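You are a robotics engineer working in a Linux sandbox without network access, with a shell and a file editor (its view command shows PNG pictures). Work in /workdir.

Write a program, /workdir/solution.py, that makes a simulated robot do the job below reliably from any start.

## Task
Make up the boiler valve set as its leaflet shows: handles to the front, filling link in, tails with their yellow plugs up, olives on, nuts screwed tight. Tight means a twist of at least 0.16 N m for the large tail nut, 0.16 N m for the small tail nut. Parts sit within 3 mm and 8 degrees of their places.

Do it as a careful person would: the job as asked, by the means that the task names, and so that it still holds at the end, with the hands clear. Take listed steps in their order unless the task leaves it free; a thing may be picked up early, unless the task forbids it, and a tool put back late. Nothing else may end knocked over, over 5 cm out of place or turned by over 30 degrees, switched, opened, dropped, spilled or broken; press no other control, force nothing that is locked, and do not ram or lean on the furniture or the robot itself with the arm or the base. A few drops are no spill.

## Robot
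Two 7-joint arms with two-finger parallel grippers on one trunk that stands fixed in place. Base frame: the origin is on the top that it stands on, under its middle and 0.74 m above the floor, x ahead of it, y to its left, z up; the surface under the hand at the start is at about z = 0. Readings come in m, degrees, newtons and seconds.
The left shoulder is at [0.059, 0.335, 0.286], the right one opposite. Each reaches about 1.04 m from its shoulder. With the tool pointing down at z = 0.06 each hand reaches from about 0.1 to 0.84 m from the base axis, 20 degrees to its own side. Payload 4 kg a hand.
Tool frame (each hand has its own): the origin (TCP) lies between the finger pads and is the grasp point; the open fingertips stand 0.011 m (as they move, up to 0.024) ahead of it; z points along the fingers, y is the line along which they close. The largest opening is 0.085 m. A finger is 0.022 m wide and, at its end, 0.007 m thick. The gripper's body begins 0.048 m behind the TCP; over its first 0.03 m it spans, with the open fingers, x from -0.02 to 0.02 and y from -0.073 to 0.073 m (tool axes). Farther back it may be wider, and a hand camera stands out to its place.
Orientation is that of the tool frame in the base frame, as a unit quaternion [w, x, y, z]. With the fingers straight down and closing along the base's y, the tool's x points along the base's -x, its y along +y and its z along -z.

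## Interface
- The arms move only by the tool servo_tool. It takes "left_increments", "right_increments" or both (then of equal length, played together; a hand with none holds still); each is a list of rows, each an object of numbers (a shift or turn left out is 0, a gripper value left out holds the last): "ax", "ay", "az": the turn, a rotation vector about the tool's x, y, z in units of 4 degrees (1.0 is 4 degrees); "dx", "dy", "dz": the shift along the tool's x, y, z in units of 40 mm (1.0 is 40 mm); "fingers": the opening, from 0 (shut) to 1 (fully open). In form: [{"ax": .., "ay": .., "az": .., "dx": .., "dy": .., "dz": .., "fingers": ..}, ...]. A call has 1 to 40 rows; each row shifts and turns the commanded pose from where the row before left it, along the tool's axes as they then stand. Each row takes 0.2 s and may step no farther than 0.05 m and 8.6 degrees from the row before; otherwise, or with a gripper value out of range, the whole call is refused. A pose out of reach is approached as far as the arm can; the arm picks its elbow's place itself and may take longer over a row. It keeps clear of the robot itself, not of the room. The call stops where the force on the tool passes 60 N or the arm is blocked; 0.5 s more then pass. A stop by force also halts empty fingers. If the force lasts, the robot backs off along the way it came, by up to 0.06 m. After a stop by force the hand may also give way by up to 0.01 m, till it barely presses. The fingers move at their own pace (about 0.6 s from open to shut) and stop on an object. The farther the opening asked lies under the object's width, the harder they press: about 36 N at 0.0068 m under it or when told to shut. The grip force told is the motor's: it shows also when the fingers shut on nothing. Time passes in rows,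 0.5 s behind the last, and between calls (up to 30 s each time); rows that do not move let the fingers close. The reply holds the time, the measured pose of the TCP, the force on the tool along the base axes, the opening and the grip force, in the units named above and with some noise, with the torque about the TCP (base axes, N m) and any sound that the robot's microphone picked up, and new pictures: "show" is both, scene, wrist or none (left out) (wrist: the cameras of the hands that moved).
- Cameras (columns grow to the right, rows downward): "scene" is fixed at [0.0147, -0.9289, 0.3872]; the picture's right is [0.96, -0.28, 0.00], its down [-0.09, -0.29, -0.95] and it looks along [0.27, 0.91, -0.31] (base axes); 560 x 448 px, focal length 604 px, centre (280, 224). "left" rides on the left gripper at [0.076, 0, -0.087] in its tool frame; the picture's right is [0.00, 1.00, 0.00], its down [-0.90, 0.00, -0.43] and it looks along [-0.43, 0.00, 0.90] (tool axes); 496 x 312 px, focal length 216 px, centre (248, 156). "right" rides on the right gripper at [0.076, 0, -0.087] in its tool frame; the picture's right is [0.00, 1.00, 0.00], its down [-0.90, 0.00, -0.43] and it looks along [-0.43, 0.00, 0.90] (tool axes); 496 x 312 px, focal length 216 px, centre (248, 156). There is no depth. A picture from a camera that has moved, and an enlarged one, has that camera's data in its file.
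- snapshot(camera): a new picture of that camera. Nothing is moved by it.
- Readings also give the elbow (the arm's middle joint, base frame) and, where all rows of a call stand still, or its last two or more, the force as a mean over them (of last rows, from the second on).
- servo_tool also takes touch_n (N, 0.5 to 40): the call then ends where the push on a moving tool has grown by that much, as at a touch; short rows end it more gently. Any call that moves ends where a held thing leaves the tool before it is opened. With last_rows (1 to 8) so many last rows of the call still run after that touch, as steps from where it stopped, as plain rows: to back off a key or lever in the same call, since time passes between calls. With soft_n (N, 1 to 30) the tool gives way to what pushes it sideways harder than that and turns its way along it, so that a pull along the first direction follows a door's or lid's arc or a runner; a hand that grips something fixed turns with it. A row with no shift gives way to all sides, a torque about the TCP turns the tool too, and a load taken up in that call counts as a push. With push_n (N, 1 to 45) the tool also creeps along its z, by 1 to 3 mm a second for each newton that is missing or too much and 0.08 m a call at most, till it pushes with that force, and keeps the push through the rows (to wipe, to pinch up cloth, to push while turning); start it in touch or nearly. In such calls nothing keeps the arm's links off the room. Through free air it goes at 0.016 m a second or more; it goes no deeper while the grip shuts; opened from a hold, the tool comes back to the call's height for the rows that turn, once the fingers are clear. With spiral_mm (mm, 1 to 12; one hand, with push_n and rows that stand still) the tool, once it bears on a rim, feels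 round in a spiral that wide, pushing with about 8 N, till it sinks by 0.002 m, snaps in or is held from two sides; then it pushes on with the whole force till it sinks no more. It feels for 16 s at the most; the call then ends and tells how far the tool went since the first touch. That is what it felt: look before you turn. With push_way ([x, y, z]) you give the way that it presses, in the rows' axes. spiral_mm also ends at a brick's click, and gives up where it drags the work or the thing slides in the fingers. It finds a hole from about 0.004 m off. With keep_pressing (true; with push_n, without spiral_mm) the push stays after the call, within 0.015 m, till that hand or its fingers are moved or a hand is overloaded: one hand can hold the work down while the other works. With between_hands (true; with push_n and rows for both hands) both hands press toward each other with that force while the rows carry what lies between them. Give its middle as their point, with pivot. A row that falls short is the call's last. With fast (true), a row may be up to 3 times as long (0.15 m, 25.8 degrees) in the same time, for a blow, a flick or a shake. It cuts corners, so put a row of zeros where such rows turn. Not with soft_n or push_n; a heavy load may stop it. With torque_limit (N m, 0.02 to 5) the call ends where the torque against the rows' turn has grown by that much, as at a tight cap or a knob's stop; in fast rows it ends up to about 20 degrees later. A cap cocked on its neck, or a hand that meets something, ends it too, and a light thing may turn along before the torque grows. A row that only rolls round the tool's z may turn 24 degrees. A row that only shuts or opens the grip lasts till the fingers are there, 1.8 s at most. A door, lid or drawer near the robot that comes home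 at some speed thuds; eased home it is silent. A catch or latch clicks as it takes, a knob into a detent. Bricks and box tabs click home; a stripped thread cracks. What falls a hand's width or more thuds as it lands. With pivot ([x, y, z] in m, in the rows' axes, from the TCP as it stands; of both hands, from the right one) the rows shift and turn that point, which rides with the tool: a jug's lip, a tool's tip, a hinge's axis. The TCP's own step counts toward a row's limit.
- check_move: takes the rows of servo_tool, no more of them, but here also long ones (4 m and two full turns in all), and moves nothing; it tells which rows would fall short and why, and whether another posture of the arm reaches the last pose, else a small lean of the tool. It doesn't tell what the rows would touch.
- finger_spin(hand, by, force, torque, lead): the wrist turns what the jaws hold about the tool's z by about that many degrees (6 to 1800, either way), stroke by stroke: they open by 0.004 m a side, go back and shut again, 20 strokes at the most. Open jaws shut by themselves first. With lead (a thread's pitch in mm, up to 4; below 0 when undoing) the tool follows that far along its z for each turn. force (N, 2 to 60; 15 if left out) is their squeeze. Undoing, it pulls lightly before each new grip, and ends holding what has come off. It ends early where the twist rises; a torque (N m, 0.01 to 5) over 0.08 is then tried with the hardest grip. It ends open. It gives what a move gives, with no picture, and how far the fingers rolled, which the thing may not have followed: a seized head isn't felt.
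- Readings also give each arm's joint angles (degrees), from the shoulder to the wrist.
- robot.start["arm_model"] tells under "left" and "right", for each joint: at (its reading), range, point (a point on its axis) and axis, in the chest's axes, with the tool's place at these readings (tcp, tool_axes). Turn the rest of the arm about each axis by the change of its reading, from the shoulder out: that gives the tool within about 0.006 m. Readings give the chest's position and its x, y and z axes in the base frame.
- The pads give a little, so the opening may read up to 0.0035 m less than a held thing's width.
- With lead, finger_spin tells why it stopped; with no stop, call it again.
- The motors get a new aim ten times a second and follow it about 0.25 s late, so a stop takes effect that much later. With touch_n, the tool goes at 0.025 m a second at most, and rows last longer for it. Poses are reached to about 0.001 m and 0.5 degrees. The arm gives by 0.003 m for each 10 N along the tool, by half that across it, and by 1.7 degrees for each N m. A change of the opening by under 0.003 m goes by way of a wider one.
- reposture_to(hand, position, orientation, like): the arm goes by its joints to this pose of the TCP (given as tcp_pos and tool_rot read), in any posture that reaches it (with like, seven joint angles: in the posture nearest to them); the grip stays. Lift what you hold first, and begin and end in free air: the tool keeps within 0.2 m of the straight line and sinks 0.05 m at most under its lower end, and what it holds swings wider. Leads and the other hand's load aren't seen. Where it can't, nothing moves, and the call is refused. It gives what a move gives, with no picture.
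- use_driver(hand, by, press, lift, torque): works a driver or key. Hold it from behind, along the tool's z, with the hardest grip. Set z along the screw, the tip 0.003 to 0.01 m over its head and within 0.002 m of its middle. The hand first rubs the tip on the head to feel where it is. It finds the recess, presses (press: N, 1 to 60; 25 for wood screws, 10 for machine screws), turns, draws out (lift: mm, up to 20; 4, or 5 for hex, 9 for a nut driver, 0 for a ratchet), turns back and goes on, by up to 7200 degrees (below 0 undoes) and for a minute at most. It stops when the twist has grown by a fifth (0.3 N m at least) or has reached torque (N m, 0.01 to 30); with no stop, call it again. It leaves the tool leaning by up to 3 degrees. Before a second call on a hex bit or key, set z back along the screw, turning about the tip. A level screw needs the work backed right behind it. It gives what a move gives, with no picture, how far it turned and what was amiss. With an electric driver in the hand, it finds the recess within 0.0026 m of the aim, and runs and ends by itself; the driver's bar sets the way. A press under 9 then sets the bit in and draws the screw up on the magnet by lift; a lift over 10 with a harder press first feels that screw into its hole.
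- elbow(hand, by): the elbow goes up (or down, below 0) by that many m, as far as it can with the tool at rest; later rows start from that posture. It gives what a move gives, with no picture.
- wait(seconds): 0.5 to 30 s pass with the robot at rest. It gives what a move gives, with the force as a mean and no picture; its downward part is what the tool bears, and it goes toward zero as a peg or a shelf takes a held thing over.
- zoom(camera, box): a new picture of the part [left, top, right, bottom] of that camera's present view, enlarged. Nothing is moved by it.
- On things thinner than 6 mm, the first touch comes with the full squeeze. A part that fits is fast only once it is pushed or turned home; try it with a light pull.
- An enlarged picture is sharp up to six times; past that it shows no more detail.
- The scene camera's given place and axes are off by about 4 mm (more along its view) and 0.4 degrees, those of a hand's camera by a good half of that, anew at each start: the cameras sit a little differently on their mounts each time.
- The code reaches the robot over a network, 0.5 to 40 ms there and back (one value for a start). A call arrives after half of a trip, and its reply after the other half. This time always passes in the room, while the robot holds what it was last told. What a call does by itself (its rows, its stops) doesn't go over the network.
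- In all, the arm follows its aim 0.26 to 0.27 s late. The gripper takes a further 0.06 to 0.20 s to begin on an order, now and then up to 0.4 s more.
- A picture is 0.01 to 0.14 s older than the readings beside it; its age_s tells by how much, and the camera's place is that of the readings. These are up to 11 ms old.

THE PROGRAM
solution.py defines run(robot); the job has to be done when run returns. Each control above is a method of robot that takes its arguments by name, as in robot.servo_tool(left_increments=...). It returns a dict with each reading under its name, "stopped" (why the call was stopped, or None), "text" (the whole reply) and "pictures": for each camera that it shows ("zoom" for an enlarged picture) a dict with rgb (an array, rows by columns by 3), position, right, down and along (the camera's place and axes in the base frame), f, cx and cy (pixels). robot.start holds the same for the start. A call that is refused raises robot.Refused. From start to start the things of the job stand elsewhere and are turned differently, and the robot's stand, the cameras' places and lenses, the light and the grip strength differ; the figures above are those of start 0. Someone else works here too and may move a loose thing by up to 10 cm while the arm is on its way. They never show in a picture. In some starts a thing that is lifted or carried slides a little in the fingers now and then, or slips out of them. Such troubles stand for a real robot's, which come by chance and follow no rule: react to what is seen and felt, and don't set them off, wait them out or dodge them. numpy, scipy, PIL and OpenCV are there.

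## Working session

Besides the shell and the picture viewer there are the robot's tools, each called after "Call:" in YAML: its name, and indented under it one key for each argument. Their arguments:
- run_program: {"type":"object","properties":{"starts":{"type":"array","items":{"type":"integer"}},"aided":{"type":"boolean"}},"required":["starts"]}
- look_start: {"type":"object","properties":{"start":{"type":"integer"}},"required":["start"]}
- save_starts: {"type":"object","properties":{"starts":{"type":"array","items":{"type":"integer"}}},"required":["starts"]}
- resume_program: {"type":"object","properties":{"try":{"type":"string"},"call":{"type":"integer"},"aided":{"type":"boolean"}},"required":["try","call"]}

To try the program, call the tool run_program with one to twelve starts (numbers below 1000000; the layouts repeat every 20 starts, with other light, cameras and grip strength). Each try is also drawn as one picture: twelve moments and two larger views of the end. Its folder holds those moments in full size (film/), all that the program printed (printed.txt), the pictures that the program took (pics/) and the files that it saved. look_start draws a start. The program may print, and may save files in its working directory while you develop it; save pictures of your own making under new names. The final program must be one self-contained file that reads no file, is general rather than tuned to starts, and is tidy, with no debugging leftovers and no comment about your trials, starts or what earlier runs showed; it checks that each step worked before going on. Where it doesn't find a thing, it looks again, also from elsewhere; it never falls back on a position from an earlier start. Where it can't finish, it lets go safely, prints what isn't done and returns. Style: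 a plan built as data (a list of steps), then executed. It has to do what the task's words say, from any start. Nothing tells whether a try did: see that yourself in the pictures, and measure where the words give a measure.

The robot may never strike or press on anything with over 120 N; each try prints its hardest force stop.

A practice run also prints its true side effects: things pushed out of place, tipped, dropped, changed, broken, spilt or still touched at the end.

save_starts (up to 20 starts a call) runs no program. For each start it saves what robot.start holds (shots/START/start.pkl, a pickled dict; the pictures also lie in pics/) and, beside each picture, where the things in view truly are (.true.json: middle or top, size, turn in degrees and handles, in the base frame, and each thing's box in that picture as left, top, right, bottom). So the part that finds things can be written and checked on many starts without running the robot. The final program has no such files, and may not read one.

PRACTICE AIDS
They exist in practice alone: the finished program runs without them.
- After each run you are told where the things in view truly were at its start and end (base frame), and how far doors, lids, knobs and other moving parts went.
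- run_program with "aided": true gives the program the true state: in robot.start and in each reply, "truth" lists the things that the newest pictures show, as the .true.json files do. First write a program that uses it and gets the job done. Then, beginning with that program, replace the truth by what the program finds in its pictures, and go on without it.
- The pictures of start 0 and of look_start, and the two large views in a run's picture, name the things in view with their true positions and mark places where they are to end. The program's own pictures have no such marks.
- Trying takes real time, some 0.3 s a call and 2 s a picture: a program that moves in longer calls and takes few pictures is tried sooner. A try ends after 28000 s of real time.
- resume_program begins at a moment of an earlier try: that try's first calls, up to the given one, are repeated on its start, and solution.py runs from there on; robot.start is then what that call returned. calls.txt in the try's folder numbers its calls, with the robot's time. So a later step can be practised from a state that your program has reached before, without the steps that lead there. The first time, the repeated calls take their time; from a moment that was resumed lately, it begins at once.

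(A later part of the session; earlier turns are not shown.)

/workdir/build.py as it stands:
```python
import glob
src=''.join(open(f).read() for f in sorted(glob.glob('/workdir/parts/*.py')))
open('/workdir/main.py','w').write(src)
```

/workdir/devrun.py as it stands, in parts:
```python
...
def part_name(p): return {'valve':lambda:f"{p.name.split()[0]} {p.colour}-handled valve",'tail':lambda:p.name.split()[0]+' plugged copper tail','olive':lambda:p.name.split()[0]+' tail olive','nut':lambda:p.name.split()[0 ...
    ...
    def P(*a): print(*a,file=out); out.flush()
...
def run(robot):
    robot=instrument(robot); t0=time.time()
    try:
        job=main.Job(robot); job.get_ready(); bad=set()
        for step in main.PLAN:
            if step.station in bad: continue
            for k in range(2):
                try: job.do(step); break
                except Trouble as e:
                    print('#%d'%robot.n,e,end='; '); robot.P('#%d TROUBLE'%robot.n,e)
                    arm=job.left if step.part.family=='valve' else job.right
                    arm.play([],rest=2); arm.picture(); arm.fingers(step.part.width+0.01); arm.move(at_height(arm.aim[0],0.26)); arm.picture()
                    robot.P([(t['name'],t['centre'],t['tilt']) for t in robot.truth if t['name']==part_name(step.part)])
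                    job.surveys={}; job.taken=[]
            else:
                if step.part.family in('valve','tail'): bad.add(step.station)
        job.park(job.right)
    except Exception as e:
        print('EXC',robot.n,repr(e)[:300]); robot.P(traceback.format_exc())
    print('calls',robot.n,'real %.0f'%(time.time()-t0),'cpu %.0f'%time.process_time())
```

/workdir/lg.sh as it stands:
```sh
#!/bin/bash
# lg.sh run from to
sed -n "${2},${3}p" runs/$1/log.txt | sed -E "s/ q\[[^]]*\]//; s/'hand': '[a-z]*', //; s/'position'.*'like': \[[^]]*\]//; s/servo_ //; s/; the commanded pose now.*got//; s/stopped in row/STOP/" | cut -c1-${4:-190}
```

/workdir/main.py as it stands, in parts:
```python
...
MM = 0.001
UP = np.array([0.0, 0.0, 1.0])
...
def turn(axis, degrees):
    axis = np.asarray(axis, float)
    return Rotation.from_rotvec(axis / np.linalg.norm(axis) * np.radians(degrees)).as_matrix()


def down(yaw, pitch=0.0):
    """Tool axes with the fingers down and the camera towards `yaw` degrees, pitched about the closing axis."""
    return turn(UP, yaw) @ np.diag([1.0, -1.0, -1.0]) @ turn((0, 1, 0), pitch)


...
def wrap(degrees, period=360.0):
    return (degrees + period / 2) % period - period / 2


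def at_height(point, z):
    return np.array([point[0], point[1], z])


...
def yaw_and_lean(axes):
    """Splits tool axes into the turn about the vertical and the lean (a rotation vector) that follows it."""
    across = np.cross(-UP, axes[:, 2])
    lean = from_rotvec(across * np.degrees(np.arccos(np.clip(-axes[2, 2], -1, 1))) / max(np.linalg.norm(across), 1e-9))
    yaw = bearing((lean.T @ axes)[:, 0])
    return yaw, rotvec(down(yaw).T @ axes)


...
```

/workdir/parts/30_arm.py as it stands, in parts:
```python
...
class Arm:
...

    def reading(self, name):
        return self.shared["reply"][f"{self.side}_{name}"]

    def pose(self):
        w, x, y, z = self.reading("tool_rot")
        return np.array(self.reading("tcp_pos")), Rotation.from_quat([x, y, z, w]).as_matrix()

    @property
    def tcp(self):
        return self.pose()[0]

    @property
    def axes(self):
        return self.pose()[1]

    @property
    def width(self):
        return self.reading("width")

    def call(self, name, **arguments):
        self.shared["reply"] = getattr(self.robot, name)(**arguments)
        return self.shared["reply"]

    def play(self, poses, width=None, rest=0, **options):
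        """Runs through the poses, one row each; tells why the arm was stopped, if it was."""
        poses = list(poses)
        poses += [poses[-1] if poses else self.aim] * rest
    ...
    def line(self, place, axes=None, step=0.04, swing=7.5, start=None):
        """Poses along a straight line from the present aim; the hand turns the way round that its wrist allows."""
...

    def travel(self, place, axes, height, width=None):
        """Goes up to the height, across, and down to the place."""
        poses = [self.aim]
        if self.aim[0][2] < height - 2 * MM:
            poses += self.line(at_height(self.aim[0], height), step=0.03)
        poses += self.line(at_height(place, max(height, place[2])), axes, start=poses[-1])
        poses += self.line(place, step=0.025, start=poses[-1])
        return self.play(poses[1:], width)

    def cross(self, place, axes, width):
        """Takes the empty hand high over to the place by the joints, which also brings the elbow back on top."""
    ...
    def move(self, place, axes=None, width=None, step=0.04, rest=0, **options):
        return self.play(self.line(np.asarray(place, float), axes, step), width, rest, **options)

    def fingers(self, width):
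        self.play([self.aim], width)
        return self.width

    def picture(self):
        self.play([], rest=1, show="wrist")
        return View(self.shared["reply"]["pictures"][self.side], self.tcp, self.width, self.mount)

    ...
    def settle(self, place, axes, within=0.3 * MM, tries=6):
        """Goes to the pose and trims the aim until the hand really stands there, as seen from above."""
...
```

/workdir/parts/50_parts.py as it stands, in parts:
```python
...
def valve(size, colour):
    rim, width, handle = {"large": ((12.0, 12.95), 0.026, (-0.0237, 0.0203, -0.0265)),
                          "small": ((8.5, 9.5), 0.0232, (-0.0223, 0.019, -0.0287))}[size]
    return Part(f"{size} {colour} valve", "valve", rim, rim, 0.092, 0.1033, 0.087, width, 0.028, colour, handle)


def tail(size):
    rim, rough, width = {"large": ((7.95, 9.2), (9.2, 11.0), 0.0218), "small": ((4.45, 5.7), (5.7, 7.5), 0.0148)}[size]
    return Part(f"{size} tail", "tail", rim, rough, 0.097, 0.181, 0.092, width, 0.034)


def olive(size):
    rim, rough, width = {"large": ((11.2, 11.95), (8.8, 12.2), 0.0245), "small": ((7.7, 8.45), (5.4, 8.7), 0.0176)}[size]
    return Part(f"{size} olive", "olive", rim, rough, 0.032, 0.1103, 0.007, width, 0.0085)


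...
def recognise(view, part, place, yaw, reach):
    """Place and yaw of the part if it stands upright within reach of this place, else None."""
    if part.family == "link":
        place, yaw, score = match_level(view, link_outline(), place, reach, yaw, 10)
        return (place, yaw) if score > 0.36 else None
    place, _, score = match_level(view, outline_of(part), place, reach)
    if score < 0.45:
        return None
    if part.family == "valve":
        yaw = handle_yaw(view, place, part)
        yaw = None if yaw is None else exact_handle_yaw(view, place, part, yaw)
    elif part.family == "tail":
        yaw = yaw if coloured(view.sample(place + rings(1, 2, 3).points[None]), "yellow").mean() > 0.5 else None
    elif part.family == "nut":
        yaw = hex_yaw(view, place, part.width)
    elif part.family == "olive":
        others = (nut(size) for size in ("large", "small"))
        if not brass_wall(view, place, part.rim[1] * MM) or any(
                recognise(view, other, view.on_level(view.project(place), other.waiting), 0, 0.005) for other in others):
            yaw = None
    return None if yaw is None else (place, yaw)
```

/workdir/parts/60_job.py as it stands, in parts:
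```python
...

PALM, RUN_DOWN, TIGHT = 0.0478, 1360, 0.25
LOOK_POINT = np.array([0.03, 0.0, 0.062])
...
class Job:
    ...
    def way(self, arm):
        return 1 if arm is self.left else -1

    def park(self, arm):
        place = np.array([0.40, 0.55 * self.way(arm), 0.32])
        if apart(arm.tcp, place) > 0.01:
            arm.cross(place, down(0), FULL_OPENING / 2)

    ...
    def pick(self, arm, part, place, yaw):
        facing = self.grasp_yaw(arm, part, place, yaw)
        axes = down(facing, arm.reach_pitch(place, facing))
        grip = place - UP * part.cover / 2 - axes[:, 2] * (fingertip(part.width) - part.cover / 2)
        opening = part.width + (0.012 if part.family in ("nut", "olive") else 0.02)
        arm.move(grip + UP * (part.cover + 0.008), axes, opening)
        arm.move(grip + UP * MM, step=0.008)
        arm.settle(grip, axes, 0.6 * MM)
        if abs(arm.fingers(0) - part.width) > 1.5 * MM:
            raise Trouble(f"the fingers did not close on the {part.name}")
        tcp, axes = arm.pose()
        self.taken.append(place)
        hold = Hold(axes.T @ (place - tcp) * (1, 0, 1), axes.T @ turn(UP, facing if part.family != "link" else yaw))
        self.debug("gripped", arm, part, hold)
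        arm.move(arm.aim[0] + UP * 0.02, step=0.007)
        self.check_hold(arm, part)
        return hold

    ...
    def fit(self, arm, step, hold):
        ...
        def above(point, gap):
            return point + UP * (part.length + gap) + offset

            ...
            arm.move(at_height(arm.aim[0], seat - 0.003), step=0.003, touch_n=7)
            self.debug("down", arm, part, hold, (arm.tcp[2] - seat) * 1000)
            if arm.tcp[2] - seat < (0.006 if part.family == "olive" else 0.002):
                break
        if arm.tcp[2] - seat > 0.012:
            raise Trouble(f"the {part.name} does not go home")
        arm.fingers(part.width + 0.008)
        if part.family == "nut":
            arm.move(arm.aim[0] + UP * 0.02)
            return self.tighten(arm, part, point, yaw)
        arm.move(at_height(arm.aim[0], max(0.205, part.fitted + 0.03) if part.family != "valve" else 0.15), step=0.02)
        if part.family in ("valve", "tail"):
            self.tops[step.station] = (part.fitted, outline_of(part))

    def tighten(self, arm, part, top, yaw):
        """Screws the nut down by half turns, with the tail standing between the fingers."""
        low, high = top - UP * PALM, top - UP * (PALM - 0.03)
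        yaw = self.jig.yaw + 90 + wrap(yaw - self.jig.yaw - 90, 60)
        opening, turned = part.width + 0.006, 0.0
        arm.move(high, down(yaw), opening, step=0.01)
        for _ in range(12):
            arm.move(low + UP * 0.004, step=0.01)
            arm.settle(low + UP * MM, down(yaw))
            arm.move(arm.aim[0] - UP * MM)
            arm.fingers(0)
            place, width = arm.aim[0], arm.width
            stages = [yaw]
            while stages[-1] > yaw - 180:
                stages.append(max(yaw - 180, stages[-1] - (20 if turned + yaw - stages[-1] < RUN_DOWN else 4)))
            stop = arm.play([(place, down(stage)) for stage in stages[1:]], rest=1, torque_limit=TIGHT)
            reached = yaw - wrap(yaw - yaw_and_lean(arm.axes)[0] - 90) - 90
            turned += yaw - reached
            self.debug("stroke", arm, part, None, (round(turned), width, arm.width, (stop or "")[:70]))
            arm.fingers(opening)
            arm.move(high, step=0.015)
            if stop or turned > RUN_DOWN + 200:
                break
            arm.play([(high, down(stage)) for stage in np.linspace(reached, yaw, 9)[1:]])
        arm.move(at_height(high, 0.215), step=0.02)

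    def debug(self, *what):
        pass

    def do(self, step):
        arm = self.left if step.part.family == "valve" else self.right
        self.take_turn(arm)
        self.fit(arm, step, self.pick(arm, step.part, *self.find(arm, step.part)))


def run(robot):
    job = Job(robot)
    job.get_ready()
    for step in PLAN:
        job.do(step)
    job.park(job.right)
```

```bash
cd /workdir
./lg.sh 023_start3 1074 1088 200 | sed 's/ J\[[^]]*\]//'; grep -n "torque grew" runs/023_start*/log.txt | sed -E 's/ q\[[^]]*\]//; s/ J\[.*//; s/runs.023_//; s/log.txt:[0-9]*://; s/servo_ r//; s/\{[^}]*\}//' | cut -c1-150
```

```text
#1074 1270.6 r n1  p[335.0, -169.2, 132.9] F[-0.4, 0.0, 0.7] T[0.01, 0.0, 0.02] w38.3 g0.0  
#1075 1271.5 r n2  p[336.4, -168.2, 160.8] F[-0.1, -0.5, -0.9] T[0.04, 0.0, 0.0] w38.3 g0.0  
#1076 1274.3 r n8  p[336.7, -169.5, 162.5] F[0.0, -0.4, -0.5] T[0.01, 0.02, -0.01] w38.3 g0.1  
#1077 1275.4 r n3  p[336.0, -168.2, 134.8] F[0.2, -0.3, -0.4] T[-0.01, 0.01, 0.0] w38.3 g0.1  
#1078 1276.3 r n2  p[336.2, -169.0, 133.0] F[-0.4, -0.5, 0.9] T[-0.01, -0.04, -0.01] w38.3 g0.0  
#1079 1277.1 r n1  p[336.3, -168.9, 133.0] F[-0.7, 1.4, 0.5] T[-0.02, -0.01, 0.0] w38.3 g0.0  
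#1080 1277.8 r n1  p[334.6, -169.2, 133.9] F[0.4, -0.3, 0.7] T[0.0, 0.02, 0.01] w38.3 g0.1  
#1081 1278.5 r n1  p[334.9, -169.0, 134.2] F[0.1, 0.5, 0.1] T[-0.03, 0.01, -0.02] w38.3 g0.0  
#1082 1279.2 r n1  p[334.7, -169.1, 134.1] F[-0.5, 0.0, 0.3] T[0.02, 0.0, -0.02] w38.3 g0.0  
#1083 1280.4 r n1  p[334.7, -169.0, 134.3] F[-0.5, 0.2, 0.5] T[-0.02, 0.11, 0.0] w31.3 g21.4  
#1084 1292.1 r n40 {'torque_limit': 0.25} p[335.2, -168.8, 137.3] F[-1.7, -1.0, 10.1] T[0.02, 0.05, 0.05] w22.5 g22.4  
#1085 1293.8 r n6 {'torque_limit': 0.25} p[335.2, -168.5, 137.3] F[-1.3, -1.4, 10.7] T[-0.01, 0.07, 0.08] w22.5 g21.6  
#1086 1295.2 r n1  p[334.5, -169.0, 137.4] F[-1.0, -0.6, 0.4] T[0.0, 0.02, -0.03] w38.2 g0.0  
#1087 1296.1 r n2  p[336.4, -168.0, 162.4] F[1.0, -0.2, 0.6] T[-0.06, 0.08, 0.0] w38.2 g0.2  
#1088 1297.2 r n3  p[334.8, -168.2, 214.6] F[-0.8, 1.2, -0.4] T[0.01, -0.02, -0.02] w38.2 g0.1  
start3/#632 742.5  n40  p[335.3, 28.8, 133.8] F[-0.4, 0.1, 0.7] T[0.04, 0.01, 0.04] w29.8 g21.3
start3/#781 922.2  n40  p[336.0, -37.2, 134.2] F[-1.2, -1.0, 1.3] T[0.01, -0.01, 0.01] w22.5 g21.5
start3/#935 1102.2  n40  p[335.1, -102.9, 134.1] F[0.5, 0.3, -0.2] T[0.0, -0.03, 0.02] w22.2 g22.1
start7/#570 693.8  n40  p[335.8, 130.1, 134.0] F[-1.1, -0.1, 1.2] T[0.0, 0.01, 0.02] w30.1 g25.3
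start7/#710 868.0  n40  p[335.1, 62.4, 133.5] F[-1.8, -0.4, -0.1] T[0.03, -0.04, 0.0] w22.4 g24.8
start7/#842 1040.5  n40  p[335.2, -3.9, 133.9] F[-0.1, -0.3, -0.1] T[0.03, -0.03, -0.01] w22.3 g25.4
start8/#678 785.5  n40  p[284.6, 128.5, 134.1] F[0.2, 0.4, 0.8] T[0.01, 0.02, -0.01] w30.0 g33.6
start8/#820 966.5  n40  p[285.6, 62.6, 134.0] F[-0.6, -0.6, 1.3] T[-0.04, -0.03, 0.01] w22.6 g34.2
start8/#964 1141.3  n40  p[284.9, -3.7, 134.0] F[0.6, 0.9, -0.7] T[0.0, -0.01, 0.0] w22.0 g34.0
start8/#1104 1311.9  n40  p[285.2, -69.2, 133.9] F[-0.1, -0.2, 0.7] T[0.0, 0.02, -0.01] w30.3 g34.1
start9/#784 913.6  n22  p[334.5, 29.0, 133.3] F[-0.6, 1.9, 0.4] T[0.0, 0.0, -0.01] w31.2 g38.8
start9/#934 1100.7  n40  p[335.2, -36.7, 134.0] F[0.4, -0.4, 0.2] T[0.01, 0.01, 0.01] w22.0 g38.6
start9/#1087 1281.9  n40  p[335.2, -102.5, 133.8] F[-1.1, 0.2, 0.2] T[-0.02, -0.02, 0.0] w22.2 g38.9
start9/#1218 1448.5  n26  p[335.0, -169.0, 133.1] F[-0.2, 0.8, 0.0] T[-0.01, -0.03, 0.0] w31.3 g38.5
```

```bash
cd /workdir && python3 - <<'E'
s=open('parts/60_job.py').read()
old=s[s.index('    def tighten('):s.index('    def debug(')]
new='''    def tighten(self, arm, part, top, yaw):
        """Screws the nut down stroke by stroke, with the tail standing between the fingers and up to the palm."""
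        opening, turned = part.width + 0.006, 0.0
        outward = arm.outward(top)
        for _ in range(12):
            last = turned > RUN_DOWN - 30
            start = self.jig.yaw + 100 if last else outward + 120
            start += wrap(yaw - start, 60)
            high = top - UP * (PALM - 0.028)
            arm.play(arm.line(high, step=0.015), opening)
            arm.play(arm.rolling(start) + arm.line(top - UP * (PALM - 0.005), start=(high, down(start)), step=0.012))
            arm.settle(top - UP * (PALM - 0.002), down(start), 0.6 * MM)
            arm.move(at_height(arm.aim[0], arm.aim[0][2] + top[2] - PALM - 1.5 * MM * last - arm.tcp[2]))
            arm.fingers(0)
            before = (arm.width, arm.tcp[2], arm.reading("force")[2])
            stop = arm.play(arm.rolling(start - (100 if last else min(240, RUN_DOWN - turned)), 3 if last else 20), rest=1,
                            torque_limit=TIGHT)
            yaw = arm.yaw
            turned += start - yaw
            self.debug("stroke", arm, part, None, (round(turned), before, arm.tcp[2], (stop or "")[:70]))
            arm.fingers(opening)
            if last and stop:
                break
        arm.move(at_height(top, 0.215), step=0.02)

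'''
s=s.replace(old,new).replace("0.0478, 1360, 0.25","0.0481, 1380, 0.25")
s=s.replace('''        arm.move(arm.aim[0] + UP * 0.02, step=0.007)
''','''        if part.family == "olive":
            start, axes = arm.aim
            twists = [turn(UP, 4 * (-1) ** k) for k in range(1, 9)] + [np.eye(3)]
            arm.play((place + twist @ (start - place) + UP * 0.4 * MM * k, twist @ axes) for k, twist in enumerate(twists, 1))
            self.debug("eased", arm, part, hold)
        stop = arm.move(arm.aim[0] + UP * 0.014, step=0.005, touch_n=6 if part.family == "valve" else 3.5)
        self.debug("raised", arm, part, hold, stop)
''')
s=s.replace('''            arm.move(arm.aim[0] + UP * 0.02)
            return self.tighten''','''            return self.tighten''')
open('parts/60_job.py','w').write(s)
s=open('parts/30_arm.py').read()
s=s.replace('''    def travel(''','''    @property
    def yaw(self):
        outward = self.outward(self.tcp)
        return outward + wrap(yaw_and_lean(self.axes)[0] - outward)

    def rolling(self, yaw, step=20):
        """Poses that roll the upright hand from its present aim to this yaw."""
        start = self.yaw + wrap(yaw_and_lean(self.aim[1])[0] - self.yaw)
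        stages = np.linspace(start, yaw, 1 + max(1, int(np.ceil(abs(yaw - start) / step))))
        return [(self.aim[0], down(stage)) for stage in stages[1:]]

    def travel(''')
open('parts/30_arm.py','w').write(s)
s=open('parts/50_parts.py').read()
s=s.replace("0.007, width, 0.0085)","0.007, width, 0.008)").replace("width, 0.028, colour","width, 0.035, colour").replace("0.092, width, 0.034)","0.092, width, 0.036)")
open('parts/50_parts.py','w').write(s)
s=open('parts/60_job.py').read()
s=s.replace("arm.play(arm.line(high, step=0.015), opening)","arm.play(arm.line(high, down(yaw), step=0.015), opening)")
s=s.replace("        arm.move(grip + UP * (part.cover + 0.008), axes, opening)\n        arm.move(grip + UP * MM, step=0.008)\n","        above = arm.line(grip + UP * (part.cover + 0.008), axes)\n        arm.play(above + arm.line(grip + UP * MM, step=0.008, start=above[-1]), opening)\n")
open('parts/60_job.py','w').write(s)

s=open('devrun.py').read()
old=s[s.index('            for k in range(2):'):s.index('        job.park(job.right)')]
new='''            if step.part.family=='link' and bad&{2,3}: continue
            for k in range(3):
                try: job.do(step); break
                except Trouble as e:
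                    print('#%d'%robot.n,e,end='; '); robot.P('#%d TROUBLE'%robot.n,e)
                    arm=job.left if step.part.family=='valve' else job.right
                    if 'to be seen' in str(e) and 'place for' not in str(e) and k: bad.add(step.station) if step.part.family in('valve','tail') else 0; break
                    at=arm.tcp; arm.play([],rest=5); arm.picture()
                    if arm.width>0.005 and 'place for' in str(e): arm.move(at_height(arm.aim[0],0.26)); arm.move(np.array([0.5,0.1*job.way(arm),0.12]),down(0))
                    arm.fingers(step.part.width+0.01); arm.move(at_height(arm.aim[0],0.26))
                    if 'slipped' in str(e):
                        for dx,dy in ((-0.06,-0.08),(-0.06,0.08),(0.02,0)):
                            arm.cross(np.array([max(at[0],0.34)+dx,at[1]+dy,0.29]),down(0,15),0.085); arm.picture()
                    robot.P('at',at*1000,[(t['centre'],t['tilt']) for t in robot.truth if t['name']==part_name(step.part)])
                    job.surveys={}; job.taken=[]
            else:
                if step.part.family in('valve','tail'): bad.add(step.station)
'''
s=s.replace(old,new)
open('devrun.py','w').write(s)
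E
python3 build.py; cat > solution.py <<'E'
import sys; sys.path.insert(0,'/workdir')
from devrun import run
E
python3 -c "import solution"; sed -n '/def pick/,/def tighten/p' parts/60_job.py
```

```text
    def pick(self, arm, part, place, yaw):
        facing = self.grasp_yaw(arm, part, place, yaw)
        axes = down(facing, arm.reach_pitch(place, facing))
        grip = place - UP * part.cover / 2 - axes[:, 2] * (fingertip(part.width) - part.cover / 2)
        opening = part.width + (0.012 if part.family in ("nut", "olive") else 0.02)
        above = arm.line(grip + UP * (part.cover + 0.008), axes)
        arm.play(above + arm.line(grip + UP * MM, step=0.008, start=above[-1]), opening)
        arm.settle(grip, axes, 0.6 * MM)
        if abs(arm.fingers(0) - part.width) > 1.5 * MM:
            raise Trouble(f"the fingers did not close on the {part.name}")
        tcp, axes = arm.pose()
        self.taken.append(place)
        hold = Hold(axes.T @ (place - tcp) * (1, 0, 1), axes.T @ turn(UP, facing if part.family != "link" else yaw))
        self.debug("gripped", arm, part, hold)
        if part.family == "olive":
            start, axes = arm.aim
            twists = [turn(UP, 4 * (-1) ** k) for k in range(1, 9)] + [np.eye(3)]
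            arm.play((place + twist @ (start - place) + UP * 0.4 * MM * k, twist @ axes) for k, twist in enumerate(twists, 1))
            self.debug("eased", arm, part, hold)
        stop = arm.move(arm.aim[0] + UP * 0.014, step=0.005, touch_n=6 if part.family == "valve" else 3.5)
        self.debug("raised", arm, part, hold, stop)
        self.check_hold(arm, part)
        return hold

    def check_hold(self, arm, part):
        if abs(arm.width - part.width) > 3.5 * MM:
            raise Trouble(f"the {part.name} slipped out of the fingers")

    def slide(self, arm, part, hold):
        tcp, axes = arm.pose()
        top = tcp + axes @ hold.place
        view = arm.close_up(top - UP * 0.005, 0.045 if part.family == "link" else 0.025)
        best, score = match(view, outline_of(part), lambda rows: (top - (rows + 5) * MM * UP, (axes @ hold.axes)[None]), [9])
        return (best[0] + 5) * MM, score

    # fitting

    def target(self, step):
        """The point to look at for this step, and its outline."""
        if step.part.family == "link":
            middle = (self.jig.hole(2) + self.jig.hole(3)) / 2 + heading(self.jig.yaw) * PORT_BEHIND
            return at_height(middle, PORT_TOP), joined(rings(*PORT_RIM).moved((0, y, 0)) for y in (-0.033, 0.033))
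        height, outline = self.tops[step.station]
        return at_height(self.jig.hole(step.station), height), outline

    def fit(self, arm, step, hold):
        part = step.part
        point, outline = self.target(step)
        yaw = self.jig.yaw + (90 if part.family == "nut" else 0)
        axes = turn(UP, yaw) @ hold.axes.T
        offset = -axes @ hold.place

        def above(point, gap):
            return point + UP * (part.length + gap) + offset

        clear = max(0.115, *(height for height, _ in self.tops)) if part.family != "tail" else 0.115
        aside = -heading(self.jig.yaw if part.family != "nut" else yaw) * 0.04
        lookout = above(at_height(point + aside, clear), 0.012)
        arm.move(at_height(arm.aim[0], lookout[2]), step=0.02)
        self.debug("lifted", arm, part, hold)
        self.check_hold(arm, part)
        arm.move(lookout, axes)
        self.check_hold(arm, part)
        view = arm.close_up(point, 0.05 if part.family == "link" else 0.025)
        point, seen_yaw, score = match_level(view, outline, point, 0.005, self.jig.yaw, 4 * (part.family == "link"))
        self.debug("target", arm, part, hold, (point * 1000, seen_yaw, score))
        if score < 0.35:
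            raise Trouble(f"the place for the {part.name} is not to be seen")
        if part.family == "link":
            axes = turn(UP, seen_yaw) @ hold.axes.T
            offset = -axes @ hold.place
        arm.move(above(at_height(point, clear), 0.012), axes)
        arm.move(above(point, 0.014), step=0.01)
        self.check_hold(arm, part)
        slide = self.slide(arm, part, hold)
        hold.place = hold.place - arm.axes.T @ UP * slide[0]
        offset = -axes @ hold.place
        arm.move(above(point, 0.006), step=0.004)
        arm.settle(above(point, 0.005), axes, 0.4 * MM)
        self.debug("hover", arm, part, hold, slide)
        self.check_hold(arm, part)
        seat = part.fitted + offset[2]
        for _ in range(3):
            arm.move(at_height(arm.aim[0], seat - 0.003), step=0.003, touch_n=7)
            self.debug("down", arm, part, hold, (arm.tcp[2] - seat) * 1000)
            if arm.tcp[2] - seat < (0.006 if part.family == "olive" else 0.002):
                break
        if arm.tcp[2] - seat > 0.012:
            raise Trouble(f"the {part.name} does not go home")
        arm.fingers(part.width + 0.008)
        if part.family == "nut":
            return self.tighten(arm, part, point, yaw)
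        arm.move(at_height(arm.aim[0], max(0.205, part.fitted + 0.03) if part.family != "valve" else 0.15), step=0.02)
        if part.family in ("valve", "tail"):
            self.tops[step.station] = (part.fitted, outline_of(part))

    def tighten(self, arm, part, top, yaw):
```

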